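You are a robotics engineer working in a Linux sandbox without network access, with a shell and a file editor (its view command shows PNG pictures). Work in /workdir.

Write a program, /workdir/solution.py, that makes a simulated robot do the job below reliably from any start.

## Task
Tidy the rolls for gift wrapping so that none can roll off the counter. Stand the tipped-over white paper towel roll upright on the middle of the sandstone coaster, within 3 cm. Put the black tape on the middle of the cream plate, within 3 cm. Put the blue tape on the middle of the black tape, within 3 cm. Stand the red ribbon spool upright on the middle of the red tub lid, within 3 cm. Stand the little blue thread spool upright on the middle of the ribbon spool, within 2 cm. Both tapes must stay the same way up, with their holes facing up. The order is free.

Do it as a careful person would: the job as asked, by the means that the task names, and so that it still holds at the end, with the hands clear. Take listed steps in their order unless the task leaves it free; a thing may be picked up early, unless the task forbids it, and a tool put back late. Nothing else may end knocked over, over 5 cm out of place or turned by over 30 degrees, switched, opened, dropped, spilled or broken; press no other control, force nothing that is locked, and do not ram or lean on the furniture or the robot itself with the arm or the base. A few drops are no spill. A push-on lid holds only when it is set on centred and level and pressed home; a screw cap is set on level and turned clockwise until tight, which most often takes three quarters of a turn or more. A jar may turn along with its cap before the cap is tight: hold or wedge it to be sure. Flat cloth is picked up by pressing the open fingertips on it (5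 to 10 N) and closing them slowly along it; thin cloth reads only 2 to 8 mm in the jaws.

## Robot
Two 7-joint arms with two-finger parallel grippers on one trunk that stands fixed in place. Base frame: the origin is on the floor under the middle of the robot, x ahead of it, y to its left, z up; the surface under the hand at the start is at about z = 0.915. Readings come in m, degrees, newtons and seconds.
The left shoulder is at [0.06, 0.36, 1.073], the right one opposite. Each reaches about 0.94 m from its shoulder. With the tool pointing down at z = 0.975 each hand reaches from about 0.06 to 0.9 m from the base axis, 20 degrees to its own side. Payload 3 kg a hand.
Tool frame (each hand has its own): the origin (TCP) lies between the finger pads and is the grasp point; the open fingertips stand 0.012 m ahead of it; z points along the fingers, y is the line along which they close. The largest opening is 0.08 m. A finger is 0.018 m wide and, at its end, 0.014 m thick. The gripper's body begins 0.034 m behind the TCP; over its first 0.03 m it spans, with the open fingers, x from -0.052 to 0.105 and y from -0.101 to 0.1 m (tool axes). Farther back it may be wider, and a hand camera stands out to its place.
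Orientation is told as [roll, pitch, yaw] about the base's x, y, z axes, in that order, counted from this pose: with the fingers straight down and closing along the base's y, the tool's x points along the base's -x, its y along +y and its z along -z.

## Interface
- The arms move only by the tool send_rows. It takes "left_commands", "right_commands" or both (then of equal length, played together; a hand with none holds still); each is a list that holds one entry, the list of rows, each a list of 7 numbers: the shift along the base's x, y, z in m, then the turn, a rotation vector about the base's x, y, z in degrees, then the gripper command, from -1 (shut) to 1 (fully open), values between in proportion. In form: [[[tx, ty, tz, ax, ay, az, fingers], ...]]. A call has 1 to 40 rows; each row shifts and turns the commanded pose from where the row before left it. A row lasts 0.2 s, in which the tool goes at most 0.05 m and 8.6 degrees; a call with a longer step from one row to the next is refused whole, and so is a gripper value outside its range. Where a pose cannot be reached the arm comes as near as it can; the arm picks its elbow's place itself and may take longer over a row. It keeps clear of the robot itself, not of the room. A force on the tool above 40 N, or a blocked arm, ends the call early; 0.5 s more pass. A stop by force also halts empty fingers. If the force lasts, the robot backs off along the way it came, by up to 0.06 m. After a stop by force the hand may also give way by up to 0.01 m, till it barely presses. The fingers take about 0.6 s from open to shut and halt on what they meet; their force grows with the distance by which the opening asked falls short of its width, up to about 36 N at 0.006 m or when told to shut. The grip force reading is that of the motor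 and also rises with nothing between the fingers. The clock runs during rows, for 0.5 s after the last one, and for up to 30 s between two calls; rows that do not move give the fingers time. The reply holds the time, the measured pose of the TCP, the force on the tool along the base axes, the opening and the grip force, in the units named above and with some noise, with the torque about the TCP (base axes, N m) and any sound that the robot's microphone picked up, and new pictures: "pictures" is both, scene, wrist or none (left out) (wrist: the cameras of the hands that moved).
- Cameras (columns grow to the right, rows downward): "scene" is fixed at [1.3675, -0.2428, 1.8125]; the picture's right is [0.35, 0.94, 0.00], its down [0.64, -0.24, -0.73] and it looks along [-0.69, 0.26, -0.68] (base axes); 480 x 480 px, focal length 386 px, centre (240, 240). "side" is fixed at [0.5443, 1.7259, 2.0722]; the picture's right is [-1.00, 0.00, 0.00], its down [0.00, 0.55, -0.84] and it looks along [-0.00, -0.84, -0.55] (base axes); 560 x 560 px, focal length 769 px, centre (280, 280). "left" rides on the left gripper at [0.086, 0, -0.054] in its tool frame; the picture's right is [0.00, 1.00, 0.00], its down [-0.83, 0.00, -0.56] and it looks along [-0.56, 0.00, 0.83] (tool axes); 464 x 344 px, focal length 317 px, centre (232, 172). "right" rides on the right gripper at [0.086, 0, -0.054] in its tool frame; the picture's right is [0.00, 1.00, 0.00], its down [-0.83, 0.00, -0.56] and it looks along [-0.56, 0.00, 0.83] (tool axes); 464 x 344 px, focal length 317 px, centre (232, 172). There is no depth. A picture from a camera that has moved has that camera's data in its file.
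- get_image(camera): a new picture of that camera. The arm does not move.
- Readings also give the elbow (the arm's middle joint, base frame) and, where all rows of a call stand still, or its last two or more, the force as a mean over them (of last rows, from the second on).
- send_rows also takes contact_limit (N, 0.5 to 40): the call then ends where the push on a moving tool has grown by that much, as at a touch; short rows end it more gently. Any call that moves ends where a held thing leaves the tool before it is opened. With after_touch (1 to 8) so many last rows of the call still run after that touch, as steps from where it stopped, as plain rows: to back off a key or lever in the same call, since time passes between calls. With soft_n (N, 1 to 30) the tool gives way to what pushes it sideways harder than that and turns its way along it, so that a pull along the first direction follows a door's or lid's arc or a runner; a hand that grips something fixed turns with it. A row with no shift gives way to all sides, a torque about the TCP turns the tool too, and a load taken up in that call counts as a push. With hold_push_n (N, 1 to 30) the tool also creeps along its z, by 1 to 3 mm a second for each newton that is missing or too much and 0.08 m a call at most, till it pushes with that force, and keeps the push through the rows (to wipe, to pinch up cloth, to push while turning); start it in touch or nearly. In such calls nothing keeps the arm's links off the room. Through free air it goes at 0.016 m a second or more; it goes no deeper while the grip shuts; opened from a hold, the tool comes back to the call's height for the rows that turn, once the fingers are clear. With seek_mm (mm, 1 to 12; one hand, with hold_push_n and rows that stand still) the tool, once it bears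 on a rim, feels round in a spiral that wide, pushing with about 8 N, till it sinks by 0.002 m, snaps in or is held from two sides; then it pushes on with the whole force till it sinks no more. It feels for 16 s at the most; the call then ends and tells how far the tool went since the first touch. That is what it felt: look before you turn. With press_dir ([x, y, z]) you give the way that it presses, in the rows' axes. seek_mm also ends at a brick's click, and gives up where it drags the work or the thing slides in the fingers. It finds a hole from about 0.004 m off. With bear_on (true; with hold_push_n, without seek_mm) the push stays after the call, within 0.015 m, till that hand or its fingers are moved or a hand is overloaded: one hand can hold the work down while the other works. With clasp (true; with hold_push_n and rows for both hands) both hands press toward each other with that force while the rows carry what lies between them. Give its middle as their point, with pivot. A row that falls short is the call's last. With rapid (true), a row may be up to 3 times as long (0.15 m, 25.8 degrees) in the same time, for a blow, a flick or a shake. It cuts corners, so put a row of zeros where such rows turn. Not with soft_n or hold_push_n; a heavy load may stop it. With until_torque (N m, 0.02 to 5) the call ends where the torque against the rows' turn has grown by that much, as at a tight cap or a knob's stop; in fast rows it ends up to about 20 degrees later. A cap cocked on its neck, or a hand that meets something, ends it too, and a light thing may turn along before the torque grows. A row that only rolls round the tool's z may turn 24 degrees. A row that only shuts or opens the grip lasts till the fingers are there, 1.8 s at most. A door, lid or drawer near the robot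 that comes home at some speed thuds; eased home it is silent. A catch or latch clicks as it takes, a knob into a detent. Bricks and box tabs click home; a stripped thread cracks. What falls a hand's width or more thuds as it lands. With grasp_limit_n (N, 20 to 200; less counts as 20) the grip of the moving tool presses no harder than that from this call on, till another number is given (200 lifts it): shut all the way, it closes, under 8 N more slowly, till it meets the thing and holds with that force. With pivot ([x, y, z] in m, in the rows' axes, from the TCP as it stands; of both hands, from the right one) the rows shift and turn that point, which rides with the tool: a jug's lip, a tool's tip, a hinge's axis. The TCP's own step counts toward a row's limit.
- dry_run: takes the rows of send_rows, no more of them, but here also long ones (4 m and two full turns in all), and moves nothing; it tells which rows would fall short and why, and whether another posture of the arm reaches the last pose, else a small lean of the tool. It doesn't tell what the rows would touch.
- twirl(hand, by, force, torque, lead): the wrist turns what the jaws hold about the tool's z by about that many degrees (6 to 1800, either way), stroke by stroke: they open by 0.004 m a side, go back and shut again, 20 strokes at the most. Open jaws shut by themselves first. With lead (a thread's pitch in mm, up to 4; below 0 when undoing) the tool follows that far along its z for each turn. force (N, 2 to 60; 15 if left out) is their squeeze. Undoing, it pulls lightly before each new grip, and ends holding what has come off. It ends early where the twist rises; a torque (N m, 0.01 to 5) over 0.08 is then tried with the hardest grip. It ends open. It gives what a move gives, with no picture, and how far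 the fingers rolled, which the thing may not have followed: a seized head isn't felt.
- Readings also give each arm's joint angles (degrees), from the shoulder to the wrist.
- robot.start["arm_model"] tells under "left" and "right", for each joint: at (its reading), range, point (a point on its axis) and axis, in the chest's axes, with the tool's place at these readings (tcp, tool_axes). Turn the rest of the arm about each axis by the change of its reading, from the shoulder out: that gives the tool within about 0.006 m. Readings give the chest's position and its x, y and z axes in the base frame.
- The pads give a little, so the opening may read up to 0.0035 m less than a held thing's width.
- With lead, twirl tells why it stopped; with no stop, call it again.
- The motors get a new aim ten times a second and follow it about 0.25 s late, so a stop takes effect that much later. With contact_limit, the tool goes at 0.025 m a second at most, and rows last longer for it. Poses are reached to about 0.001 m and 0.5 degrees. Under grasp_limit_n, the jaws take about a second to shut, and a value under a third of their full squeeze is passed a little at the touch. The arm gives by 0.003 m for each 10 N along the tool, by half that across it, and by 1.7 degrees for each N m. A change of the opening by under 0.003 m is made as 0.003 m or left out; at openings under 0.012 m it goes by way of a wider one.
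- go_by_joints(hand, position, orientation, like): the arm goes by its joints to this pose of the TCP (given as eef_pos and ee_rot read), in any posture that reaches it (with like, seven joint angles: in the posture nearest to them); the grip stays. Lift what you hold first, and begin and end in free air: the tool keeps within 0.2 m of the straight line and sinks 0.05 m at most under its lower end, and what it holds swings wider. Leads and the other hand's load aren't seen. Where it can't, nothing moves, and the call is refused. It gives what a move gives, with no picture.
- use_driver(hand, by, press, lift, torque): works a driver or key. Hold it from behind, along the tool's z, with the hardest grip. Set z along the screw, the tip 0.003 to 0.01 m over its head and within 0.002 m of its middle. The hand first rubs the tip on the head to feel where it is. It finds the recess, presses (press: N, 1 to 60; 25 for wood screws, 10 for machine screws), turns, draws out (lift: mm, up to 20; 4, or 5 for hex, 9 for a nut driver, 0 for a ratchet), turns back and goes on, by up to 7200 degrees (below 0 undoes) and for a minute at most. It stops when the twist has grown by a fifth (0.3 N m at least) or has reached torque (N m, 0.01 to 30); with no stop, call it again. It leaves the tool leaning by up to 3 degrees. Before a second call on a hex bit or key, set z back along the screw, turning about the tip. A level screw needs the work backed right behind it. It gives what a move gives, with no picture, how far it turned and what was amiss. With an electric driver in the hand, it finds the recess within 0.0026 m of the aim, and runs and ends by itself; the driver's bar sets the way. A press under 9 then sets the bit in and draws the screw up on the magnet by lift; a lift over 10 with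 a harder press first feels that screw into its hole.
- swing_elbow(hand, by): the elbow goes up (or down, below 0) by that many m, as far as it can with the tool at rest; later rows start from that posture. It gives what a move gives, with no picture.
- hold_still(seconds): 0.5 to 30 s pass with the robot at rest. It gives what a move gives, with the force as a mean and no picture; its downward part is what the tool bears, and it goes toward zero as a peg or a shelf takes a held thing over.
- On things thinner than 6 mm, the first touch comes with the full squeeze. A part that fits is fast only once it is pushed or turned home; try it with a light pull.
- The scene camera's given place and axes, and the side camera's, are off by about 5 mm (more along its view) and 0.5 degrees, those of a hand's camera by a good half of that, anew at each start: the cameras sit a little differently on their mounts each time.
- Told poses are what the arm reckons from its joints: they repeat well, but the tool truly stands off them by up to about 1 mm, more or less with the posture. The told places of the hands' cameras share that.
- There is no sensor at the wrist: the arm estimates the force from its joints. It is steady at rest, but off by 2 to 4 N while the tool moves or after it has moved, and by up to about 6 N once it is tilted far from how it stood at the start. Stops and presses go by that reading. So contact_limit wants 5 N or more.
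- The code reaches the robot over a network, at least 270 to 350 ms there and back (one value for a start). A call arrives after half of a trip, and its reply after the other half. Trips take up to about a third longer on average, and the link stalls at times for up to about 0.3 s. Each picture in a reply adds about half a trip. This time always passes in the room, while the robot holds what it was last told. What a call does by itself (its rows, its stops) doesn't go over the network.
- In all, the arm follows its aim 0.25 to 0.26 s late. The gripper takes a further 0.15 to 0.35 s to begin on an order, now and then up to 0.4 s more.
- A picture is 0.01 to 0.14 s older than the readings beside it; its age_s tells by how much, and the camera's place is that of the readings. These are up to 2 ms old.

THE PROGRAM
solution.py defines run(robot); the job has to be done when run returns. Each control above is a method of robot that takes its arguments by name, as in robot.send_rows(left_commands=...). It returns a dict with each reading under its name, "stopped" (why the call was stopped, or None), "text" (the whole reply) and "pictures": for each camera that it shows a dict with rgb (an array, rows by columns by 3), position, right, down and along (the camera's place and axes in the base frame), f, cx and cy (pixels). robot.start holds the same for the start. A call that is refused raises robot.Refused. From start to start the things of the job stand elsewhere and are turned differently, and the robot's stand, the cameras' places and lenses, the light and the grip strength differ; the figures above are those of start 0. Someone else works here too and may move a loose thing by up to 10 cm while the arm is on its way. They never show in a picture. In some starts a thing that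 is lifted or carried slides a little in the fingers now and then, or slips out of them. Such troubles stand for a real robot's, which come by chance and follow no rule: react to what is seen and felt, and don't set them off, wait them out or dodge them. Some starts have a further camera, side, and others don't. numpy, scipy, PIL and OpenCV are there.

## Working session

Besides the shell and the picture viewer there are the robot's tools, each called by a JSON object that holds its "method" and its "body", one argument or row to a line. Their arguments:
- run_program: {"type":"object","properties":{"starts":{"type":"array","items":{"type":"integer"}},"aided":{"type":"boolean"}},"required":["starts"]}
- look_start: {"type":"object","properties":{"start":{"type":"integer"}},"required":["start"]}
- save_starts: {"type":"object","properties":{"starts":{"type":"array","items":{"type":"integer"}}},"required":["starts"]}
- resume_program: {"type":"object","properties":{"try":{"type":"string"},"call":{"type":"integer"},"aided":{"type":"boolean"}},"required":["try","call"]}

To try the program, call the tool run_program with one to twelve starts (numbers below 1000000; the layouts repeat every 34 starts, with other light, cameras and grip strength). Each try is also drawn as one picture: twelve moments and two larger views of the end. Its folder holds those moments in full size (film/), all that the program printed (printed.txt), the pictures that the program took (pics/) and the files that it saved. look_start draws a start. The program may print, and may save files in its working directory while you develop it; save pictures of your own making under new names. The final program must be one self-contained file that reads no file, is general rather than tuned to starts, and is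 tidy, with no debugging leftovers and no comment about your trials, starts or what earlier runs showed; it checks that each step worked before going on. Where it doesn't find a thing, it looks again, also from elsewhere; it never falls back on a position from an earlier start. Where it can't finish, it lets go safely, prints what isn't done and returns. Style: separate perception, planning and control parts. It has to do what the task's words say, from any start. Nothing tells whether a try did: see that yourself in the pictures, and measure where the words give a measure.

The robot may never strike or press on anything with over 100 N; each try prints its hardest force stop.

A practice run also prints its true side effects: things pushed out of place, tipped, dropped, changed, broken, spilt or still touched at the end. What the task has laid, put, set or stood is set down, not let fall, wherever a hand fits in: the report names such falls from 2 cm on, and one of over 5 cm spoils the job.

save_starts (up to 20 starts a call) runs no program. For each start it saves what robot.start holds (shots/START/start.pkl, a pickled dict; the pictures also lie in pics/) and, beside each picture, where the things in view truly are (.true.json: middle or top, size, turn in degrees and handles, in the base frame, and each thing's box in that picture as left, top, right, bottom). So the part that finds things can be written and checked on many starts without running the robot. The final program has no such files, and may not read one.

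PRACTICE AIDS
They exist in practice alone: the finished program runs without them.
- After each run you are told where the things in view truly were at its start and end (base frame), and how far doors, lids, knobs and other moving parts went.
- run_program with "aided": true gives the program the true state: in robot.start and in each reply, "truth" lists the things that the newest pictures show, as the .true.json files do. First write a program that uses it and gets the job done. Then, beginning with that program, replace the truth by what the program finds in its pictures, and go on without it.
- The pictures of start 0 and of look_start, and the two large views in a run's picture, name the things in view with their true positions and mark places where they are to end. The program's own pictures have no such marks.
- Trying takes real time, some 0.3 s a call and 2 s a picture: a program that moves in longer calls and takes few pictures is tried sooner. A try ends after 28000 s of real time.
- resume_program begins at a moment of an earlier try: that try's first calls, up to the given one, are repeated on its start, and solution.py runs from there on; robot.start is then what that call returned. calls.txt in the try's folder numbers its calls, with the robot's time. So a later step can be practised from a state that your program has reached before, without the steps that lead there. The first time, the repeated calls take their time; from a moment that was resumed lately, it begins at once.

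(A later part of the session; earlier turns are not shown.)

```bash
cd /workdir && cat src/c_things.py src/d_relief.py
```

```text
# ======================================================================================
# Perception: the things of the job
# ======================================================================================

@dataclass(frozen=True)
class Kind:
    """A round thing. A tape has a card core of radius `core`; a spool has `wound` between its ends."""
    name: str
    radius: float
    height: float
    colour: str
    core: float = 0.
    wound: str = None
    wound_radius: float = 0.
    squareness: float = 2.

    @property
    def flat(self):
        return self.height < 0.3 * self.radius

    @property
    def reach(self):
        return float(np.hypot(self.radius, self.height / 2))

    @property
    def colours(self):
        return (self.colour, self.wound) if self.wound else (self.colour,)


ROLL = Kind('paper towel roll', 0.035, 0.28, 'white')
COASTER = Kind('coaster', 0.05, 0.007, 'tan')
BLACK_TAPE = Kind('black tape', 0.0575, 0.048, 'black', core=0.041)
BLUE_TAPE = Kind('blue tape', 0.056, 0.025, 'blue', core=0.041)
PLATE = Kind('plate', 0.092, 0.018, 'cream')
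RIBBON = Kind('ribbon spool', 0.034, 0.04, 'white', wound='red', wound_radius=0.031)
THREAD = Kind('thread spool', 0.0145, 0.032, 'white', wound='blue', wound_radius=0.013)
LID = Kind('tub lid', 0.081, 0.01, 'red', squareness=5.)

FLANGE = 0.003
PLATE_WELL = 0.0115
TUB_HEIGHT = 0.093


@dataclass(frozen=True, eq=False)
class Thing:
    """Where a thing is: its middle, its axis and (for the lid) its turn about that axis."""
    kind: Kind
    centre: np.ndarray
    axis: np.ndarray = field(default_factory=UP.copy)
    spin: float = 0.
    quality: float = 1.
    weight: float = 0.

    @property
    def lean(self):
        return float(np.degrees(np.arccos(min(1., abs(self.axis[2])))))

    @property
    def half_height(self):
        """How far it extends above and below its middle."""
        up = min(1., abs(self.axis[2]))
        return self.kind.height / 2 * up + self.kind.radius * np.sqrt(1 - up * up)

    @property
    def seat(self):
        """The middle of the face on which another thing can stand."""
        return self.centre + UP * (self.half_height - (PLATE_WELL if self.kind is PLATE else 0.))

    def rims(self, margin=0., count=16):
        """Points round both of its ends."""
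        angles = np.linspace(0, 2 * np.pi, count, endpoint=False)[:, None]
        a, b = across(self.axis)
        ring = (self.kind.radius + margin) * (np.cos(angles) * a + np.sin(angles) * b)
        end = self.axis * (self.kind.height / 2 + margin)
        return self.centre + np.r_[ring + end, ring - end]

    def into_tool(self, pose):
        return replace(self, centre=pose.to_tool(self.centre), axis=self.axis @ pose.R)

    def out_of_tool(self, pose):
        return replace(self, centre=pose.to_base(self.centre), axis=pose.R @ self.axis)


def ramp(x, low, high):
    return np.clip((x - low) / (high - low), 0, 1)


def counter_colour(shot):
    """The mean colour of the speckled counter in this shot; None where too little of it shows."""
    small = cv2.resize(shot.rgb, None, fx=0.5, fy=0.5, interpolation=cv2.INTER_AREA) + np.float32(1)
    mean = cv2.GaussianBlur(small, (0, 0), 5)
    grain = cv2.GaussianBlur(np.abs(small - cv2.GaussianBlur(small, (0, 0), 3))[..., 1], (0, 0), 5)
    r, g, b = np.moveaxis(mean, 2, 0)
    speckled = ((grain > 0.09 * g) & (r > 0.98 * g) & (r < 1.3 * g) & (b > 0.68 * g) & (b < 0.9 * r)
                & (cv2.erode(shot.usable, np.ones((21, 21), np.uint8))[::2, ::2] > 0))
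    return np.median(mean[speckled], axis=0) if speckled.mean() > 0.08 else None


def sort_colours(shot, counter):
    """For each colour name, how well each pixel fits it (0 to 255), relative to the counter."""
    ratio = cv2.GaussianBlur(shot.rgb, (0, 0), 0.7) / counter.astype(np.float32)
    light = ratio.mean(axis=2)
    r, g, b = np.moveaxis(ratio / (light[..., None] + 0.03), 2, 0)
    cool = b - r
    colours = {
        'white': ramp(light, 1.0, 1.5) * ramp(cool, 0.09, 0.2) * ramp(cool, 0.7, 0.5),
        'cream': ramp(light, 0.95, 1.45) * ramp(cool, 0.02, 0.09) * ramp(cool, 0.45, 0.27),
        'tan': ramp(cool, -0.12, -0.24) * ramp(g, 0.72, 0.85) * ramp(light, 0.6, 0.85),
        'blue': ramp(cool, 0.55, 0.95),
        'red': ramp(r - g, 0.6, 1.1),
        'black': ramp(light, 0.9, 0.55) * ramp(np.abs(cool - 0.25), 0.6, 0.4)}
    return {name: (255 * fit).astype(np.uint8) for name, fit in colours.items()}


def colour_map(shot, names):
    """An image with the fit to any of the named colours in one channel and `usable` in the other."""
    if names not in shot.maps:
        fit = functools.reduce(cv2.add, (shot.colours[name] for name in names))
        shot.maps[names] = np.dstack([fit, shot.usable * np.uint8(255)])
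    return shot.maps[names]


def sample(shot, names, points):
    """The fit to these colours at the points (rows by columns by 3), and which of them show."""
    pixels = np.clip(shot.project(points), -9, 9999).astype(np.float32)
    values = cv2.remap(colour_map(shot, names), pixels, None, cv2.INTER_LINEAR)
    return values[..., 0] * np.float32(1 / 255), values[..., 1] == 255


def dot(a, b):
    return np.einsum('...i,...i', a, b)


class Guesses:
    """Many guesses at the pose of a thing, to be compared with pictures all at once.

    `ground` names the colour of what it stands on: edges of that colour do not show.
    """

    def __init__(self, kind, centres, axes, spins, ground=None):
        self.kind, self.centres, self.axes, self.spins, self.ground = kind, centres, axes, spins, ground

    def thing(self, index):
        return Thing(self.kind, self.centres[index], self.axes[index], float(self.spins[index]))

    def edges(self, eye, count):
        """Yield (colours, points, tangents, a point on the coloured side, which points count)."""
        kind, centres, axes = self.kind, self.centres[:, None], self.axes[:, None]
        to_eye = eye - centres
        axes = axes * np.where(dot(to_eye, axes) < 0, -1, 1)[..., None]
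        above = dot(to_eye, axes)
        a = unit(np.cross(np.where(np.abs(axes[..., 1:2]) < 0.9, [0., 1., 0.], [1., 0., 0.]), axes))
        angles = (np.arange(count) + 0.5)[:, None] * 2 * np.pi / count
        turned = angles - np.radians(self.spins)[:, None, None]
        out = (np.cos(angles) * a + np.sin(angles) * np.cross(axes, a)) / (
            np.abs(np.cos(turned)) ** kind.squareness
            + np.abs(np.sin(turned)) ** kind.squareness) ** (1 / kind.squareness)
        tangents = np.roll(out, 1, axis=1) - np.roll(out, -1, axis=1)
        face = centres + axes * kind.height / 2
        face_shows = np.broadcast_to(above > kind.height / 2, out.shape[:2])
        side_shows = dot(to_eye, out) > kind.radius

        def outline(radius, height):
            yield centres + axes * height / 2 + radius * out, tangents, side_shows != face_shows
            yield centres - axes * height / 2 + radius * out, tangents, side_shows
            sideways = to_eye - axes * above[..., None]
            cosine = np.minimum(radius / (np.sqrt(dot(sideways, sideways)) + 1e-9), 1)[..., None]
            steps = int(np.ceil(count * height / (2 * np.pi * radius)))
            line = centres + ((np.arange(steps) + 0.5) / steps - 0.5)[:, None] * height * axes
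            for sine in np.sqrt(1 - cosine ** 2), -np.sqrt(1 - cosine ** 2):
                flank = cosine * unit(sideways) + sine * np.cross(axes, unit(sideways))
                yield line + radius * flank, axes, np.repeat(cosine[..., 0] < 0.6, steps, axis=1)

        def behind_face(points):
            rays = points - eye
            hits = eye + rays * ((kind.height / 2 - above) / (dot(rays, axes) - 1e-9))[..., None]
            return face_shows[:, :1] & (dot(hits - face, hits - face) < (kind.radius + 0.002) ** 2)

        if not kind.flat and self.ground not in kind.colours:
            for points, along, counted in outline(kind.radius, kind.height):
                yield kind.colours, points, along, centres, counted
        if kind.wound and self.ground != kind.wound:
            for points, along, counted in outline(kind.wound_radius, kind.height - 2 * FLANGE):
                yield (kind.wound,), points, along, centres, counted & ~behind_face(points)
        if kind.wound or kind.flat:
            counted = face_shows & (side_shows | (self.ground != kind.colour))
            yield (kind.colour,), face + kind.radius * out, tangents, face, counted
        if kind.core:
            yield (kind.colour,), face + kind.core * out, tangents, face + kind.radius * out, face_shows

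    def contrast(self, shot, slack, count):
        """For each guess: the mean contrast along its edges, and the share of them that shows."""
        total = shown = wanted = 0
        for colours, points, tangents, inner, counted in self.edges(shot.origin, count):
            rays = points - shot.origin
            inward = unit(np.cross(tangents, rays))
            inward *= (np.sign(dot(inward, inner - points))
                       * np.maximum(slack, 1.2 * np.sqrt(dot(rays, rays)) / shot.f))[..., None]
            inside, inside_shows = sample(shot, colours, points + inward)
            outside, outside_shows = sample(shot, colours, points - inward)
            shows = counted & inside_shows & outside_shows
            total = total + np.sum((inside - outside) * shows, axis=1)
            shown, wanted = shown + shows.sum(axis=1), wanted + counted.sum(axis=1)
        return total / (shown + 1e-6), shown / (wanted + 1e-6)

    def evidence(self, shots, slack, count):
        """How strongly the shots speak for each guess. Some may have the thing hidden from them."""
        total = np.zeros(len(self.centres))
        for shot in shots:
            contrast, share = self.contrast(shot, slack, count)
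            total += np.maximum((contrast - 0.15) * np.sqrt(share), -0.03)
        return total


def showing(shots, centre, radius):
    """The shots in which some of this ball may show."""
    def shows(shot):
        depth = (centre - shot.origin) @ shot.axes[2]
        off = np.abs(shot.project(centre) - shot.centre) - shot.centre
        return depth > -radius and (depth < radius or off.max() < 1.3 * radius * shot.f / depth)
    return [shot for shot in shots if shows(shot)]


def judged(thing, shots, ground=None):
    """The thing with its quality (its contrast in the best shot) and the weight of all evidence."""
    guess = Guesses(thing.kind, thing.centre[None], thing.axis[None], np.array([thing.spin]), ground)
    slack = min(0.003, thing.kind.radius / 9)
    fits = [guess.contrast(shot, slack, 48) for shot in shots]
    quality = max([float(contrast[0] * min(1, share[0] / 0.3)) for contrast, share in fits] + [0.])
    return replace(thing, quality=quality, weight=float(guess.evidence(shots, slack, 48)[0]))


def refine(thing, shots, shifts, tilts=(), spread=0.008, ground=None):
    """Improve a guess by shifts along and tilts about the given directions."""
    kind, random = thing.kind, np.random.default_rng(0)
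    shots = showing(shots, thing.centre, kind.reach + spread)
    shifts, tilts = np.reshape(shifts, (-1, 3)), np.reshape(tilts, (-1, 3))
    spins = kind.squareness > 2
    count = len(shifts) + len(tilts) + spins

    def guesses(x):
        tilt = x[:, len(shifts):len(shifts) + len(tilts)] @ tilts / kind.reach
        return Guesses(kind, thing.centre + x[:, :len(shifts)] @ shifts,
                       unit(thing.axis + np.cross(tilt, thing.axis)),
                       thing.spin + 2 * np.degrees(x[:, -1] / kind.reach) * spins, ground)

    mean, cover = np.zeros(count), np.eye(count) * spread ** 2
    for slack in np.geomspace(0.6 * spread, 0.001, 3 + count):
        x = np.r_[[mean], random.multivariate_normal(mean, cover, 25 * count)]
        best = x[np.argsort(-guesses(x).evidence(shots, slack, 32))[:3 * count]]
        mean, cover = best.mean(axis=0), 1.5 * np.cov(best.T) + np.eye(count) * (0.3 * slack) ** 2
    return judged(guesses(mean[None]).thing(0), shots, ground)


def promising(kind, axis, centres, shots, keep):
    """Those of the centres at which the shots best show the thing's colours, and others round it."""
    a, b = across(axis)
    ring = kind.radius * (0.5 if kind.wound else 0.85)
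    if axis[2] > 0.5 and kind is not ROLL:
        inner = [ring * out + axis * kind.height / 2 for out in (a, b, -a, -b)]
        outer = [1.6 * kind.radius * out + axis * kind.height / 2 for out in (a, b, -a, -b)]
    else:
        inner = [axis * kind.height * along for along in (-0.4, -0.15, 0.15, 0.4)]
        outer = [1.6 * kind.radius * out + inner[end] for out in (a, -a) for end in (0, -1)]
    total, views = np.zeros(len(centres)), np.full(len(centres), 0.5)
    for part in np.array_split(np.arange(len(centres)), len(centres) // 10000 + 1):
        points = centres[part, None] + np.array(inner + outer)
        for shot in shots:
            fit, shows = sample(shot, kind.colours, points)
            total[part] += (np.where(shows, fit, 0.75)[:, :4].prod(axis=1) * shows[:, :4].any(axis=1)
                            * (1.05 - np.where(shows, fit, 0.3)[:, 4:].mean(axis=1)))
            views[part] += shows[:, :4].any(axis=1)
    order = np.argsort(-total / views)[:keep]
    return centres[order[total[order] > 0.002]]


def search(kind, shots, level, middle, extent, lying=False, ground=None):
    """The best fit of a thing that stands or lies on this level near `middle`, or None."""
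    step = min(0.01, kind.radius / 3.5)
    z = level + (kind.radius if lying else kind.height / 2)
    x, y = np.meshgrid(*(m + np.arange(-e, e + step / 2, step)
                         for m, e in zip(middle, np.broadcast_to(extent, 2))))
    centres = np.c_[x.ravel(), y.ravel(), np.full(x.size, z)]
    shots = showing(shots, np.r_[middle[:2], z], 1.4 * np.max(extent) + kind.reach)
    axes = [heading(a) for a in range(0, 180, 9 if kind is ROLL else 18)] if lying else [UP]
    options = []
    for axis in axes:
        kept = promising(kind, axis, centres, shots, 60 if lying else 500)
        options += [np.c_[kept, np.tile([*axis, spin], (len(kept), 1))]
                    for spin in ((0, 22, 45, 67) if kind.squareness > 2 else (0,))]
    options = np.concatenate(options)
    if not len(options):
        return None
    guesses = Guesses(kind, options[:, :3], options[:, 3:6], options[:, 6], ground)
    scores = guesses.evidence(shots, 0.7 * step, 16)
    fits, enough = [], max(0.03, 0.5 * scores.max())
    while len(fits) < 3 and scores.max() > enough:
        guess = guesses.thing(np.argmax(scores))
        fits.append(refine(guess, shots, np.eye(3)[:2], [UP] * lying, 0.8 * step, ground))
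        scores[np.linalg.norm(guesses.centres - guess.centre, axis=1) < min(kind.radius, 0.03)] = -1
    return max(fits, key=lambda fit: fit.weight, default=None)


# ======================================================================================
# Perception: everything else that stands on the counter
# ======================================================================================

def disc(radius):
    return cv2.getStructuringElement(cv2.MORPH_ELLIPSE, (2 * radius + 1,) * 2)


def bare_counter(shots, grid):
    """For each shot, the cells in which it sees the same speckles as a shot from elsewhere."""
    flats, covers = zip(*(speckles(shot, grid, COUNTER_Z) for shot in shots))
    flats = [np.tanh(flat / (0.7 * flat[cover].std() + 1e-6)) for flat, cover in zip(flats, covers)]

    def around(image):
        return cv2.GaussianBlur(image, (0, 0), 2.5)
    strengths = [np.sqrt(around(flat * flat) + 0.02) for flat in flats]
    agreed = np.zeros((len(shots),) + grid.shape, np.uint8)
    for a, b in itertools.combinations(range(len(shots)), 2):
        if gap(shots[a].origin, shots[b].origin) > 0.11:
            same = (around(flats[a] * flats[b]) > 0.7 * strengths[a] * strengths[b]) & covers[a] & covers[b]
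            agreed[[a, b]] |= cv2.morphologyEx(same.astype(np.uint8), cv2.MORPH_OPEN, disc(4))
    for mask in agreed:
        _, labels, stats, _ = cv2.connectedComponentsWithStats(mask)
        mask[stats[labels, cv2.CC_STAT_AREA] * grid.cell ** 2 < 0.007] = 0
    return agreed


def flat_paper(shots, grid):
    """The cells that look white from nearly everywhere."""
    white = sum(shot.from_above(shot.colours['white'] * shot.usable, grid, COUNTER_Z) > 128 for shot in shots)
    views = sum(shot.from_above(shot.usable * np.uint8(255), grid, COUNTER_Z) > 128 for shot in shots)
    return (white >= 3) & (white >= 0.6 * views)


class Relief:
    """How high things may stand on each cell, apart from the things of the job.

    The room along a ray that ends on bare counter is empty. All that is left over counts as
    taken, so that clear glass is kept clear of as well.
    """
    TALLEST = 0.30

    def __init__(self, shots, things):
        fine, self.grid = Grid(0.003), Grid(0.01)
        rises = np.arange(0, self.TALLEST, 0.01, dtype=np.float32)
        empty = np.zeros((len(rises),) + self.grid.shape, bool)
        for shot, mask in zip(shots, bare_counter(shots, fine)):
            ends = shot.into_picture(cv2.erode(mask, disc(2)) * np.uint8(255), fine, COUNTER_Z)
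            empty |= np.array([shot.from_above(ends, self.grid, COUNTER_Z + rise) > 200 for rise in rises])

        known = np.zeros(self.grid.shape, np.uint8)
        for thing in things:
            corners = np.round(self.grid.index(thing.rims(0.01))[:, ::-1]).astype(np.int32)
            cv2.fillConvexPoly(known, cv2.convexHull(corners), 1)
        paper = flat_paper([shot for shot in shots if shot.camera in HANDS], self.grid)
        self.counter = (empty[0] | (known > 0)) & ~paper
        front = int(np.percentile(self.counter.argmax(axis=0)[self.counter.any(axis=0)], 40))
        unknown = cv2.dilate(known | paper, disc(1)) == 0
        unknown[:front + 3] = False

        # Columns that reach down to the counter, then what overhangs round them.
        columns = np.where(empty.any(axis=0), rises[empty.argmax(axis=0)], rises[-1]) * unknown
        columns = cv2.morphologyEx(columns, cv2.MORPH_OPEN, disc(2))
        taken = ~empty & (rises[:, None, None] < cv2.dilate(columns, disc(2)))
        heights = (taken * (rises[:, None, None] + 0.01)).max(axis=0)
        # Slanting rays leave a pointed roof over each thing, which is cut down.
        self.heights = np.maximum(cv2.morphologyEx(heights, cv2.MORPH_OPEN, disc(4)), heights - 0.05)
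```

```bash
cd /workdir && cat src/d_sight.py src/e_arm.py
```

```text
# ======================================================================================
# Perception: taking pictures and keeping track of the things
# ======================================================================================

GOOD_FIT = 0.45
BASES = (PLATE, COASTER, LID, BLACK_TAPE, BLUE_TAPE, RIBBON)
MOVABLE = (BLACK_TAPE, BLUE_TAPE, RIBBON, THREAD, ROLL)


class Cameras:
    """Takes shots that are corrected for each camera's mount and colour cast."""

    def __init__(self, rig):
        self.rig = rig
        self.fixed = [name for name in rig.reading['pictures'] if name not in HANDS]
        self.mounts, self.counter = {}, {}

    def raw(self, camera):
        shot = Shot(camera, self.rig.robot.get_image(camera=camera)['pictures'][camera])
        for hand in HANDS:
            if hand != camera:
                shot.hide_balls(*self.rig.balls(hand))
                continue
            for side in (-1, 1):
                shot.hide(self.rig.pose(hand).to_base(
                    [[x, side * (self.rig.opening(hand) / 2 + y), z] for x in (-0.012, 0.012) for y, z in FINGER_OUTLINE]))
        return shot

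    def corrected(self, shot):
        shot = shot.remounted(self.mounts[shot.camera])
        usual, now = self.counter[shot.camera], counter_colour(shot)
        shot.colours = sort_colours(shot, usual if now is None else usual * now.mean() / usual.mean())
        return shot

    def take(self, cameras):
        return [self.corrected(self.raw(camera)) for camera in cameras]

    def calibrated(self, shots):
        """Learn the mounts and colour casts from these raw shots, and return them corrected."""
        self.mounts = calibrate(shots)
        for camera in self.mounts:
            mine = [shot for shot in shots if shot.camera == camera]
            colours = [colour for colour in map(counter_colour, mine) if colour is not None]
            self.counter[camera] = np.median(colours or [mine[0].rgb.mean(axis=(0, 1))], axis=0)
        return [self.corrected(shot) for shot in shots]


FINGER_OUTLINE = ((-0.002, 0.014), (0.017, 0.014), (-0.002, -0.008), (0.005, -0.034), (0.03, -0.034), (0.03, -0.018))


def rests_on(thing, base):
    return (gap(thing.centre, base.centre) < base.kind.radius
            and abs(thing.centre[2] - thing.half_height - base.seat[2]) < 0.012)


class Scene:
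    """Where the things that are not in a hand were last seen."""

    def __init__(self, rig):
        self.rig, self.things = rig, {}

    def clear_view(self, shots, kind):
        """The shots without what is held, and without the things that stand on this one."""
        bodies = [load.out_of_tool(self.rig.pose(hand)).rims(0.004)
                  for hand, load in self.rig.loads.items() if load]
        if kind in self.things:
            below = self.things[kind]
            bodies += [thing.rims(0.002) for thing in self.things.values()
                       if gap(thing.centre, below.centre) < kind.radius and thing.centre[2] > below.seat[2]]
        return [shot.without(bodies) for shot in shots]

    def ground(self, thing):
        return next((base.kind.colour for base in self.things.values()
                     if base.kind is not thing.kind and rests_on(thing, base)), None)

    def candidates(self, kind, shots, middle, extent):
        """The best fit on the counter and on each thing there, both standing and lying."""
        if kind not in MOVABLE:
            return [search(kind, shots, COUNTER_Z + TUB_HEIGHT * (kind is LID), middle, extent)]
        bases = [base for base in self.things.values() if base.kind in BASES and base.kind is not kind
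                 and base.lean < 20 and np.all(np.abs(base.centre - middle)[:2] < np.add(extent, base.kind.radius))]
        fits = []
        for lying in (False,) if kind.core else (False, True):
            fit = search(kind, shots, COUNTER_Z, middle, extent, lying)
            if fit and not any(gap(fit.centre, base.centre) < base.kind.radius - 0.01 and not lying
                               and not (base.kind.core and kind is THREAD) for base in bases):
                fits.append(fit)
            for base in bases:
                fit = search(kind, shots, base.seat[2], base.centre, base.kind.radius, lying, base.kind.colour)
                if fit and rests_on(fit, base):
                    fits.append(fit)
        return fits

    def find(self, kind, shots, middle, extent):
        """Search a region for a thing in any posture. Returns it, or None."""
        shots = self.clear_view(shots, kind)
        fits = [fit for fit in self.candidates(kind, shots, np.r_[middle[:2], 0], extent)
                if fit and fit.quality > GOOD_FIT]
        if not fits:
            return None
        best = max(fits, key=lambda fit: fit.weight)
        self.things[kind] = best
        return best

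    def track(self, kind, shots):
        """Look for a thing where it was, or slid from there. Returns it, or None."""
        known, shots = self.things[kind], self.clear_view(shots, kind)
        ground, lying = self.ground(known), known.lean > 55
        ends_show = any(np.all(np.abs(shot.project(known.centre + end * kind.height / 2 * known.axis) - shot.centre)
                               < shot.centre - 20) for shot in shots for end in (-1, 1))
        shifts = [unit(np.cross(known.axis, UP))] if lying and not ends_show else np.eye(3)[:2]
        best = refine(known, shots, shifts, [UP] * lying, 0.005, ground)
        slid = search(kind, shots, known.centre[2] - known.half_height, known.centre, 0.13, lying, ground)
        if slid and slid.weight > 1.25 * best.weight + 0.03:
            best = slid
        if best.quality < GOOD_FIT:
            return None
        self.things[kind] = best
        return best

    def look_closely(self, kind, shots):
        """Fit a thing's height and lean too, in case it has come to rest aslant on something."""
        known, shots = self.things[kind], self.clear_view(shots, kind)
        ground = self.ground(known)
        known = judged(known, shots, ground)
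        free = refine(known, shots, np.eye(3), across(known.axis), 0.01, ground)
        if free.weight > 1.2 * known.weight + 0.05:
            self.things[kind] = free

    def in_hand(self, hand, shots):
        """The load as it sits in the jaws now, in case it has slid or turned between them."""
        pose, load = self.rig.pose(hand), self.rig.loads[hand]
        fit = load.out_of_tool(pose)
        for spread in (0.02, 0.006):
            fit = refine(fit, shots, [fit.axis, unit(np.cross(fit.axis, pose.R[:, 1]))], [pose.R[:, 1]], spread)
        return fit.into_tool(pose) if fit.quality > GOOD_FIT else None


# ======================================================================================
# Planning: the arm and the room round it
# ======================================================================================

FULL_OPENING = 0.08
CAMERA_PLACE = np.array([0.086, 0., -0.054])
CAMERA_LEAN = 34.

# Balls (x, y, z, radius) in the tool frame that cover the palm, the camera and the last links.
HAND_BALLS = np.array(
    [[0, y, z, 0.031] for y in (-0.075, -0.038, 0, 0.038, 0.075) for z in (-0.064, -0.088)]
    + [[0, y, -0.048, 0.018] for y in (-0.09, 0.09)]
    + [[0, y, -0.135, 0.03] for y in (-0.07, 0.07)]
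    + [[0, 0, z, 0.048] for z in (-0.135, -0.175, -0.215, -0.26)]
    + [[0.094, 0, -0.065, 0.025], [0.055, 0, -0.085, 0.022], [-0.038, 0, -0.062, 0.022]])


def finger_balls(opening):
    return np.array([[0, side * (opening / 2 + out), z, radius] for side in (-1, 1)
                     for out, z, radius in ((0.007, 0.002, 0.011), (0.013, -0.022, 0.014))])


class Arm:
    """One arm's kinematics, for many postures at once. Joint angles are in radians."""

    def __init__(self, model, chest, chest_axes):
        self.at, self.limits = np.radians(model['at']), np.radians(model['range'])
        self.points = np.array(model['point']) @ chest_axes + chest
        self.axes = unit(np.array(model['axis']) @ chest_axes)
        self.tcp = np.array(model['tcp']) @ chest_axes + chest
        self.tool = Rotation.from_matrix((np.array(model['tool_axes']) @ chest_axes).T).as_matrix()
        self.skews = np.array([np.cross(np.eye(3), axis) for axis in self.axes])

    def forward(self, q):
        """The TCP's places, the tool's axes, and a point on and the direction of each joint."""
        angles = (q - self.at)[..., None, None]
        turns = np.eye(3) + np.sin(angles) * self.skews + (1 - np.cos(angles)) * (self.skews @ self.skews)
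        R, shift = np.broadcast_to(np.eye(3), turns[:, 0].shape), 0
        points, axes = np.empty((2, len(q), 7, 3))
        for j in range(7):
            points[:, j], axes[:, j] = R @ self.points[j] + shift, R @ self.axes[j]
            R = R @ turns[:, j]
            shift = points[:, j] - R @ self.points[j]
        return R @ self.tcp + shift, R @ self.tool, points, axes

    def follow(self, q, places, turns):
        """The postures along paths of the tool, by least joint motion, and how far each misses."""
        postures, misses = [], []
        for place, axes_wanted in zip(places.swapaxes(0, 1), turns.swapaxes(0, 1)):
            for attempt in range(3):
                p, R, points, axes = self.forward(q)
                error = np.c_[place - p, 0.15 * np.cross(R, axes_wanted, axis=1).sum(axis=2)]
                if attempt < 2:
                    J = np.concatenate([np.cross(axes, p[:, None] - points), 0.3 * axes], axis=2)
                    pull = np.linalg.solve(J.swapaxes(1, 2) @ J + 1e-4 * np.eye(6), error[..., None])
                    q = q + np.clip((J @ pull)[..., 0], -0.6, 0.6)
            postures.append(q)
            misses.append(np.linalg.norm(error, axis=1))
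        return np.stack(postures, axis=1), np.stack(misses, axis=1)

    def strain(self, q):
        """The cost of postures near a joint's limit or near full stretch."""
        room = np.degrees(np.minimum(q - self.limits[:, 0], self.limits[:, 1] - q))
        room[..., 3] = np.minimum(room[..., 3], np.degrees(q[..., 3]) - 28)
        return 6 * np.sum(np.maximum(0, 1 - room / 14) ** 2, axis=-1) + BARRED * (room.min(axis=-1) < 2)

    def balls(self, q, opening):
        """The centres (postures by balls by 3) and radii of balls that cover the arm and the hand."""
        p, R, points, axes = self.forward(q)
        tool = np.r_[finger_balls(opening), HAND_BALLS]
        shoulder, upper, elbow, wrist = (points[:, j] for j in (1, 2, 3, 4))
        arm = [((shoulder + upper) / 2, 0.07), (upper, 0.075), (elbow, 0.085)]
        arm += [(elbow + part * (wrist - elbow), 0.066) for part in (0.2, 0.4, 0.6, 0.8)]
        arm += [(wrist + side * 0.06 * axes[:, 5], 0.054) for side in (-1, 0, 1)]
        centres = np.concatenate([p[:, None] + tool[:, :3] @ R.swapaxes(1, 2),
                                  np.stack([centre for centre, _ in arm], axis=1)], axis=1)
        return centres, np.r_[tool[:, 3], [radius for _, radius in arm]]


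def distance_from(thing, points):
    """How far the points are from the thing; below zero inside it. The lid includes its tub."""
    centre, radius, half = thing.centre, thing.kind.radius, thing.kind.height / 2
    if thing.kind is LID:
        centre, radius, half = centre - UP * TUB_HEIGHT / 2, 1.2 * radius, half + TUB_HEIGHT / 2
    offsets = points - centre
    along = offsets @ thing.axis
    out = np.sqrt(np.maximum(dot(offsets, offsets) - along ** 2, 0)) - radius
    along = np.abs(along) - half
    return np.hypot(np.maximum(out, 0), np.maximum(along, 0)) + np.minimum(np.maximum(out, along), 0)


class Clutter:
    """Distances from what the relief holds."""

    def __init__(self, relief):
        self.relief, cell = relief, relief.grid.cell
        taken = np.arange(0.5, 42)[None, None] * cell < relief.heights[..., None]
        self.field = (ndimage.distance_transform_edt(~taken).astype(np.float32)
                      - ndimage.distance_transform_edt(taken).astype(np.float32) + (taken - np.float32(0.5))) * cell

    def distance(self, points):
        grid = self.relief.grid
        index = np.concatenate([grid.index(points), (points[..., 2:] - COUNTER_Z) / grid.cell - 0.5], -1)
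        return ndimage.map_coordinates(self.field, np.moveaxis(index, -1, 0), order=1, mode='nearest')

    def height(self, points):
        index = np.moveaxis(self.relief.grid.index(points), -1, 0)
        return ndimage.map_coordinates(self.relief.heights, index, order=0, mode='nearest')


def closeness(gaps, wanted, weight, least):
    """The cost of coming nearer than wanted; nearer than `least` is barred."""
    gaps = gaps.min(axis=-1)
    return weight * np.maximum(0, 1 - gaps / wanted) ** 2 + BARRED * (gaps < least)


def near_arm(points, radii, centres, sizes):
    """The cost of having balls near to those of the other arm."""
    gaps = [(np.sqrt(dot(points - centre, points - centre)) - radii).min(axis=-1) - size
            for centre, size in zip(centres, sizes) if size >= 0.025]
    return closeness(np.stack(gaps, axis=-1), 0.12, 10, 0.03)
```

```bash
cd /workdir && cat src/f_plan.py src/g_rig.py
```

```text
# ======================================================================================
# Planning: grasps, set-downs, routes and viewpoints
# ======================================================================================

@dataclass(frozen=True, eq=False)
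class Grasp:
    """A pose in which the jaws can shut on a thing, with the opening that they come with."""
    pose: Pose
    opening: float
    cost: float
    look_from: float = 0.10
    pause_at: float = 0.045

    def back(self, by):
        return backed(self.pose, by)

    def following(self, before, after):
        """The same grasp on a thing that has shifted or, lying, has turned a little."""
        angle = (bearing(after.axis) - bearing(before.axis) + 90) % 180 - 90 if before.lean > 55 else 0.
        spin = turn(UP, angle)
        return replace(self, pose=Pose(after.centre + spin @ (self.pose.p - before.centre), spin @ self.pose.R))


def backed(pose, by):
    return pose.shifted(-by * pose.R[:, 2])


def tool_axes(closing, down, tilt):
    """Axes that close along one direction and point along another, tilted to raise the camera."""
    return np.c_[np.cross(closing, down), closing, down] @ turn([0, 1, 0], tilt)


def grasps_of(thing):
    """A tape is pinched by its wall; the spools and the roll are taken across their bodies."""
    kind = thing.kind
    axis = thing.axis * (1 if thing.axis[2] >= 0 else -1)
    if thing.lean < 55:
        a, b = across(axis)
        rays = [np.cos(angle) * a + np.sin(angle) * b for angle in np.radians(range(0, 360, 20))]
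        if kind.core:
            grip = thing.centre + axis * 0.005
            return [Grasp(Pose(grip + ray * (kind.radius - 0.0095), tool_axes(side * ray, -axis, tilt)),
                          0.058, abs(tilt) / 12)
                    for ray in rays for side in (-1, 1) for tilt in (-15, 0, 20)]
        grip = thing.centre + axis * (kind.height / 2 - (0.022 if kind is ROLL else 0.013))
        return [Grasp(Pose(grip, tool_axes(ray, -axis, tilt)), min(FULL_OPENING, 2 * kind.radius + 0.03),
                      abs(tilt) / 25) for ray in rays for tilt in (-20, -10, 0, 12, 24, 34)]
    if kind.core:
        return []
    closing = unit(np.cross(axis, UP))
    down = np.cross(axis, closing)
    if kind is ROLL:
        return [Grasp(Pose(thing.centre + along * axis - 0.006 * down, tool_axes(side * closing, down, tilt)),
                      FULL_OPENING, abs(tilt) / 12 + (along / 0.04) ** 2, 0.17, 0.06)
                for side in (-1, 1) for tilt in (-6, 0, 6, 12) for along in np.arange(-0.08, 0.09, 0.02)]
    return [Grasp(Pose(thing.centre - 0.004 * down, tool_axes(side * closing, down, tilt)),
                  min(FULL_OPENING, 2 * kind.radius + 0.03), 0., 0.10, 0.03 + kind.radius)
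            for side in (-1, 1) for tilt in (-20, 0, 20, 35, 45)]


def stood_on(pose, load, seat, yaw=0., flip=False):
    """The pose, near to the given one but for a yaw, in which the load stands upright on the seat."""
    axis = pose.R @ load.axis
    axis = axis * (1 if (axis[2] >= 0) != flip else -1)
    lever = np.cross(axis, UP)
    R = turn(UP, yaw) @ turn(unit(lever), np.degrees(np.arctan2(np.linalg.norm(lever), axis[2]))) @ pose.R
    return Pose(seat + UP * load.kind.height / 2 - R @ load.centre, R)


def set_downs(pose, load, seat):
    flips = (False, True) if load.out_of_tool(pose).lean > 55 else (False,)
    upright = [stood_on(pose, load, seat, flip=flip) for flip in flips]
    middle = seat + UP * load.kind.height / 2
    return [Pose(middle + spin @ (option.p - middle), spin @ option.R)
            for option in upright if option.R[2, 2] < 0.25 for spin in YAWS]


def surface(load):
    """Points on a held thing, in the tool frame."""
    rims = load.rims(count=8)
    parts = np.linspace(0, 1, 2 + int(load.kind.height / 0.06))
    return np.concatenate([rims[:8] + part * (rims[8:] - rims[:8]) for part in parts])


def along_paths(paths, steps):
    """Places and tool axes along paths (equally long lists of poses), so many for each leg."""
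    P = np.array([[pose.p for pose in path] for path in paths])
    R = np.array([[pose.R for pose in path] for path in paths])
    places, turns = [], []
    for leg, count in enumerate(steps):
        swing = Rotation.from_matrix(R[:, leg + 1] @ R[:, leg].swapaxes(1, 2)).as_rotvec()
        for part in np.arange(1, count + 1) / count:
            places.append(P[:, leg] + part * (P[:, leg + 1] - P[:, leg]))
            turns.append(Rotation.from_rotvec(part * swing).as_matrix() @ R[:, leg])
    return np.stack(places, axis=1), np.stack(turns, axis=1)


@dataclass(frozen=True, eq=False)
class Plan:
    """How one hand takes a thing, where it lets go of it, and its postures at both."""
    cost: float
    hand: str
    grasp: Grasp
    release: Pose
    postures: tuple


YAWS = [turn(UP, yaw) for yaw in range(0, 360, 15)]
LIFT = 0.03


class Planner:
    """Chooses among ways to move by playing them through on the arms' models."""

    def __init__(self, rig, clutter, things):
        self.rig, self.clutter, self.things = rig, clutter, things

    def crowding(self, hand, points, radii, ignore=()):
        """The cost of having these balls (any shape by balls by 3) near to anything."""
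        cost = closeness(self.clutter.distance(points) - radii, 0.035, 6, -0.022)
        cost += closeness(points[..., 2] - COUNTER_Z - radii, 0.012, 1, -0.001)
        gaps = [(distance_from(thing, points) - radii).min(axis=-1)
                for kind, thing in self.things.items() if kind not in ignore]
        cost += closeness(np.stack(gaps, axis=-1), 0.025, 5, -0.002) if gaps else 0
        return cost + near_arm(points, radii, *self.rig.balls(other(hand)))

    def posture_cost(self, hand, q, opening, ignore=()):
        """The cost of the arm's being in these postures (any shape by 7)."""
        arm, flat = self.rig.arms[hand], q.reshape(-1, 7)
        parts = [self.crowding(hand, *arm.balls(part, opening), ignore)
                 for part in np.array_split(flat, len(flat) // 1500 + 1)]
        return np.concatenate(parts).reshape(q.shape[:-1]) + arm.strain(q)

    def reach(self, hand, q, paths, steps, checked, opening, ignore=()):
        """The end postures of paths, and their cost by the last `checked` steps.

        The way there is left to `route`, which may also turn the wrist the other way round.
        """
        arm = self.rig.arms[hand]
        start = np.broadcast_to(q, (len(paths), 7))
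        postures, misses = arm.follow(start, *along_paths(paths, steps))
        low, high = arm.limits[6]
        rolled = postures[:, -checked:].copy()
        rolled[..., 6] -= 2 * np.pi * np.round((rolled[:, -1:, 6] - (low + high) / 2) / (2 * np.pi))
        postures[..., 6] = (low + high) / 2
        cost = (0.5 * arm.strain(postures).max(axis=1) + BARRED * (misses[:, -checked:].max(axis=1) > 0.003)
                + 0.4 * np.linalg.norm(rolled[:, -1] - start, axis=1))
        hopeful = cost < max(BARRED / 2, cost.min() + 1)
        cost[hopeful] += self.posture_cost(hand, rolled[hopeful], opening, ignore).max(axis=1)
        cost[~hopeful] += BARRED
        return rolled, cost

    def route(self, hand, goal, opening, load=None, start=None, q=None):
        """The cheapest way to a pose: (cost, waypoints, end posture). A load is carried low."""
        start = start or self.rig.pose(hand)
        q = self.rig.posture(hand) if q is None else q
        shift, swing = start.step_to(goal)
        angle = np.linalg.norm(swing)
        halves = [angle / 2] + [angle / 2 - 180] * int(angle > 50)
        aside = np.cross(UP, unit(shift * [1, 1, 0]))
        paths = []
        for rise, high, detour, half in itertools.product(
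                (0., 0.04, 0.09, 0.15, 0.22, 0.3), (False, True), (0., -0.1, 0.1, -0.22, 0.22), halves):
            level = (max if high else min)(start.p[2], goal.p[2]) + rise
            ends = [pose.at_height(max(level, pose.p[2])) for pose in (start, goal)]
            middle = (start.p + goal.p) / 2 + detour * aside
            middle[2] = level if load or high else (ends[0].p[2] + ends[1].p[2]) / 2
            paths.append([start, ends[0], Pose(middle, turn(unit(swing), half) @ start.R), ends[1], goal])
        places, turns = along_paths(paths, (3, 9, 9, 3))
        postures, misses = self.rig.arms[hand].follow(np.tile(q, (len(paths), 1)), places, turns)
        ignore = (load.kind,) if load else ()
        costs = self.posture_cost(hand, postures, opening, ignore) + BARRED * (misses > 0.006)
        lengths = np.linalg.norm(np.diff(places, axis=1, prepend=np.tile(start.p, (len(paths), 1, 1))), axis=2)
        total = 2 * lengths.sum(axis=1) + 0.3 * np.linalg.norm(np.diff(postures, axis=1), axis=2).sum(axis=1)
        if load:
            points = places[:, :, None] + surface(load) @ turns.swapaxes(2, 3)
            costs += self.crowding(hand, points, 0.003, ignore)
            fall = points[..., 2].min(axis=2) - COUNTER_Z + 0.3 * (self.clutter.height(points) > 0.03).any(axis=2)
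            total += 40 * np.sum(fall * (lengths + 0.005), axis=1)
        # Where the hand is now cannot be helped: only what gets worse on the way counts.
        excuse = self.posture_cost(hand, q[None], opening, ignore)[0]
        costs[:, :4] = np.maximum(costs[:, :4] - excuse, 0)
        total += costs.max(axis=1) + costs.mean(axis=1)
        best = np.argmin(total)
        return total[best], paths[best][1:], postures[best, -1]

    def releases(self, hand, grips, seat, opening):
        """For (pose, posture, load) in `grips`, rows of (cost, index of the grip, release, posture)."""
        options = [(index, release) for index, (pose, _, load) in enumerate(grips)
                   for release in set_downs(pose, load, seat)]
        if not options:
            return []
        paths = []
        for index, release in options:
            pose, _, load = grips[index]
            lifted = pose.shifted(UP * (0.15 if load.kind is ROLL else LIFT))
            paths.append([pose, lifted, release.shifted(UP * LIFT), release, backed(release, 0.08)])
        starts = np.array([grips[index][1] for index, _ in options])
        postures, costs = self.reach(hand, starts, paths, (1, 7, 1, 1), 3, opening, (grips[0][2].kind,))
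        return [(cost, index, release, q[1]) for cost, (index, release), q in zip(costs, options, postures)]

    def best_release(self, hand, load, seat, opening):
        """Where to let go of what the hand holds: (cost, release, waypoints to just above it)."""
        options = self.releases(hand, [(self.rig.pose(hand), self.rig.posture(hand), load)], seat, opening)
        tried = [(2 * BARRED, None, None)]
        for cost, _, release, _ in sorted(options, key=lambda option: option[0])[:4]:
            way_cost, way, _ = self.route(hand, release.shifted(UP * LIFT), self.rig.opening(hand), load)
            tried.append((cost + way_cost, release, way))
        return min(tried, key=lambda option: option[0])

    def transfer(self, thing, seat, hands=HANDS):
        """The best plan for taking a thing and standing it on the seat, or None."""
        options, grasps = [], grasps_of(thing)
        for hand in hands if grasps else ():
            start, opening = self.rig.pose(hand), grasps[0].opening
            paths = [[start, grasp.back(grasp.look_from), grasp.back(grasp.pause_at), grasp.pose]
                     for grasp in grasps]
            postures, costs = self.reach(hand, self.rig.posture(hand), paths, (10, 1, 1), 3, opening, (thing.kind,))
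            costs += [grasp.cost for grasp in grasps]
            kept = [k for k in np.argsort(costs)[:60] if costs[k] < BARRED]
            grips = [(grasps[k].pose, postures[k, -1], thing.into_tool(grasps[k].pose)) for k in kept]
            for cost, index, release, posture in self.releases(hand, grips, seat, opening):
                k = kept[index]
                top_heavy = max(0., seat[2] + thing.kind.height / 2 - release.p[2]) / 0.01
                options.append(Plan(cost + costs[k] + top_heavy, hand, grasps[k], release, (postures[k, 0], posture)))
        plans = []
        for plan in sorted(options, key=lambda plan: plan.cost)[:12]:
            if plan.cost < BARRED and sum(known.cost < BARRED for known in plans) < 3:
                plans.append(replace(plan, cost=plan.cost + self.ways_cost(plan, thing)))
        return min((plan for plan in plans if plan.cost < BARRED), key=lambda plan: plan.cost, default=None)

    def ways_cost(self, plan, thing):
        """The cost of a plan's two routes: to the thing, and with it to its place."""
        grasp, hand = plan.grasp, plan.hand
        above, lifted = grasp.back(grasp.look_from), grasp.pose.shifted(UP * LIFT)
        cost, _, q = self.route(hand, above, grasp.opening)
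        postures, _ = self.rig.arms[hand].follow(q[None], *along_paths([[above, grasp.pose, lifted]], (3, 1)))
        return cost + self.route(hand, plan.release.shifted(UP * LIFT), 2 * thing.kind.radius * (not thing.kind.core),
                                 thing.into_tool(grasp.pose), lifted, postures[0, -1])[0]

    def viewpoint(self, hand, target, postures=(), seen_from=()):
        """A pose from which this hand's camera sees the target, or None.

        It keeps clear of the other arm's given postures, and of places that were tried before.
        """
        poses = []
        for x, y, z in itertools.product(np.arange(0.28, 0.9, 0.12), np.arange(-0.16, 0.72, 0.12), (1.36, 1.48)):
            eye = np.array([x, SIDE[hand] * y, z])
            ray = unit(target.centre - eye)
            for roll in range(0, 360, 60):
                R = tool_axes(turn(ray, roll) @ unit(np.cross(UP, ray) + [0, 1e-6, 0]), ray, CAMERA_LEAN)
                if R[2, 2] < -0.75 and np.linalg.norm(target.centre - eye) < 0.9:
                    poses.append(Pose(eye - R @ CAMERA_PLACE, R))
        if not poses:
            return None
        start, partner = self.rig.pose(hand), self.rig.arms[other(hand)]
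        ends, cost = self.reach(hand, self.rig.posture(hand), [[start, pose] for pose in poses], (10,), 1, FULL_OPENING)
        eyes = np.array([pose.to_base(CAMERA_PLACE) for pose in poses])
        rims = target.rims(count=6)
        sight = rims + np.linspace(0.12, 0.9, 16)[:, None, None] * (eyes[:, None, None] - rims)
        hidden = self.clutter.distance(sight) < -0.01
        for q in list(postures) or [self.rig.posture(other(hand))]:
            (centres,), sizes = partner.balls(q[None], FULL_OPENING)
            cost += near_arm(*self.rig.arms[hand].balls(ends[:, 0], FULL_OPENING), centres, sizes)
        for centre, size in zip(centres, sizes):
            hidden |= dot(sight - centre, sight - centre) < size ** 2
        distances = np.linalg.norm(eyes - target.centre, axis=1)
        slants = np.linalg.norm((eyes - target.centre)[:, :2], axis=1) / distances
        cost += 25 * hidden.any(axis=1).mean(axis=1) + 15 * distances + 20 * np.maximum(0, 0.35 - slants)
        for origin in seen_from:
            cost += 80 * np.maximum(0, 0.3 - np.linalg.norm(eyes - origin, axis=1))
        return next((poses[k] for k in np.argsort(cost)[:4]
                     if cost[k] < BARRED and self.route(hand, poses[k], FULL_OPENING)[0] < BARRED), None)

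    def free_spots(self, kind, near):
        """A few places on the open counter where a thing can be stood for a while, best first."""
        relief = self.clutter.relief
        inland = ndimage.distance_transform_edt(ndimage.binary_closing(relief.counter)) * relief.grid.cell
        spots = relief.grid.place(np.argwhere(inland > kind.radius + 0.02))
        spots = np.c_[spots, np.full(len(spots), COUNTER_Z)]
        gaps = [distance_from(thing, spots + 0.02 * UP) for thing in self.things.values() if thing.kind is not kind]
        room = np.min(gaps + [self.clutter.distance(spots + 0.02 * UP) - 0.03], axis=0) - kind.radius
        cost = (np.linalg.norm(spots - near, axis=1) + 4 * np.maximum(0, 0.08 - room)
                + 2 * np.maximum(0, spots[:, 0] - 0.65) + BARRED * (room < 0.02))
        chosen = []
        while len(chosen) < 3 and len(cost) and cost.min() < BARRED:
            chosen.append(spots[np.argmin(cost)])
            cost[np.linalg.norm(spots - chosen[-1], axis=1) < 0.12] = BARRED
        return chosen


# ======================================================================================
# Control: moving the arms and the jaws
# ======================================================================================

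class Setback(Exception):
    """A step did not work out; the job looks again and starts the step anew."""


class Rig:
    """The robot, with its last readings and what each hand holds (in its tool frame)."""
    FREE, LADEN, CAREFUL = (0.04, 7.), (0.026, 5.5), (0.015, 3.)

    def __init__(self, robot):
        self.robot, self.reading = robot, robot.start
        chest = np.array(robot.start['chest position']), np.array(robot.start['chest axes'])
        self.arms = {hand: Arm(robot.start['arm_model'][hand], *chest) for hand in HANDS}
        self.jaws = dict.fromkeys(HANDS, FULL_OPENING)
        self.loads = dict.fromkeys(HANDS)

    def pose(self, hand):
        return Pose.from_reading(self.reading[f'{hand}_eef_pos'], self.reading[f'{hand}_ee_rot'])

    def posture(self, hand):
        return np.radians(self.reading[f'{hand}_joint angles'])

    def opening(self, hand):
        return self.reading[f'{hand}_grip_width']

    def balls(self, hand):
        (centres,), radii = self.arms[hand].balls(self.posture(hand)[None], self.opening(hand))
        return centres, radii

    def row(self, hand, shift=(0, 0, 0), swing=(0, 0, 0)):
        return [float(value) for value in (*shift, *swing, 2 * self.jaws[hand] / FULL_OPENING - 1)]

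    def rows(self, hand, waypoints, pace, least=0):
        rows = []
        for a, b in zip([self.pose(hand)] + waypoints, waypoints):
            shift, swing = a.step_to(b)
            need = max(np.linalg.norm(shift) / pace[0], np.linalg.norm(swing) / pace[1])
            count = max(least, int(np.ceil(need)) if need > 0.01 else 0)
            rows += [self.row(hand, shift / count, swing / count) for _ in range(count)]
        return rows

    def send(self, commands, **options):
        """Play rows for one hand or both. Returns why they were stopped, or None."""
        for first in range(0, max(map(len, commands.values())), 40):
            self.reading = self.robot.send_rows(
                **{f'{hand}_commands': [rows[first:first + 40]] for hand, rows in commands.items()}, **options)
            if self.reading['stopped']:
                return self.reading['stopped']
        return None

    def move(self, hand, waypoints, pace=None):
        """Move through free air, and make sure of having arrived with the load still in hand."""
        pace = pace or (self.LADEN if self.loads[hand] else self.FREE)
        stopped = self.send({hand: self.rows(hand, waypoints, pace)})
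        self.check_load(hand)
        shift, swing = self.pose(hand).step_to(waypoints[-1])
        if stopped or np.linalg.norm(shift) > 0.015 or np.linalg.norm(swing) > 6:
            raise Setback(f'the {hand} hand did not arrive ({stopped or "out of reach"})')

    def move_both(self, goals):
        count = max(len(self.rows(hand, [goal], self.FREE)) for hand, goal in goals.items())
        return self.send({hand: self.rows(hand, [goal], self.FREE, count) for hand, goal in goals.items()})

    def feel(self, hand, goal, force):
        """Move gently to the goal or to a touch. Returns whether it was a touch."""
        stopped = self.send({hand: self.rows(hand, [goal], (0.004, 2.))}, contact_limit=force)
        self.check_load(hand)
        return bool(stopped)

    def set_jaws(self, hand, opening):
        self.jaws[hand] = opening
        self.send({hand: [self.row(hand)]})

    def holds(self, hand, kind):
        width = kind.radius - kind.core + 0.003 if kind.core else 2 * (kind.wound_radius or kind.radius)
        return -0.3 * width - 0.002 < self.opening(hand) - width < 0.007

    def check_load(self, hand):
        load = self.loads[hand]
        if load and ('left the tool' in str(self.reading['stopped']) or not self.holds(hand, load.kind)):
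            raise Setback(f'the {load.kind.name} slipped')

    def raise_elbow(self, hand):
        try:
            self.reading = self.robot.swing_elbow(hand=hand, by=0.3)
        except self.robot.Refused:
            pass
```

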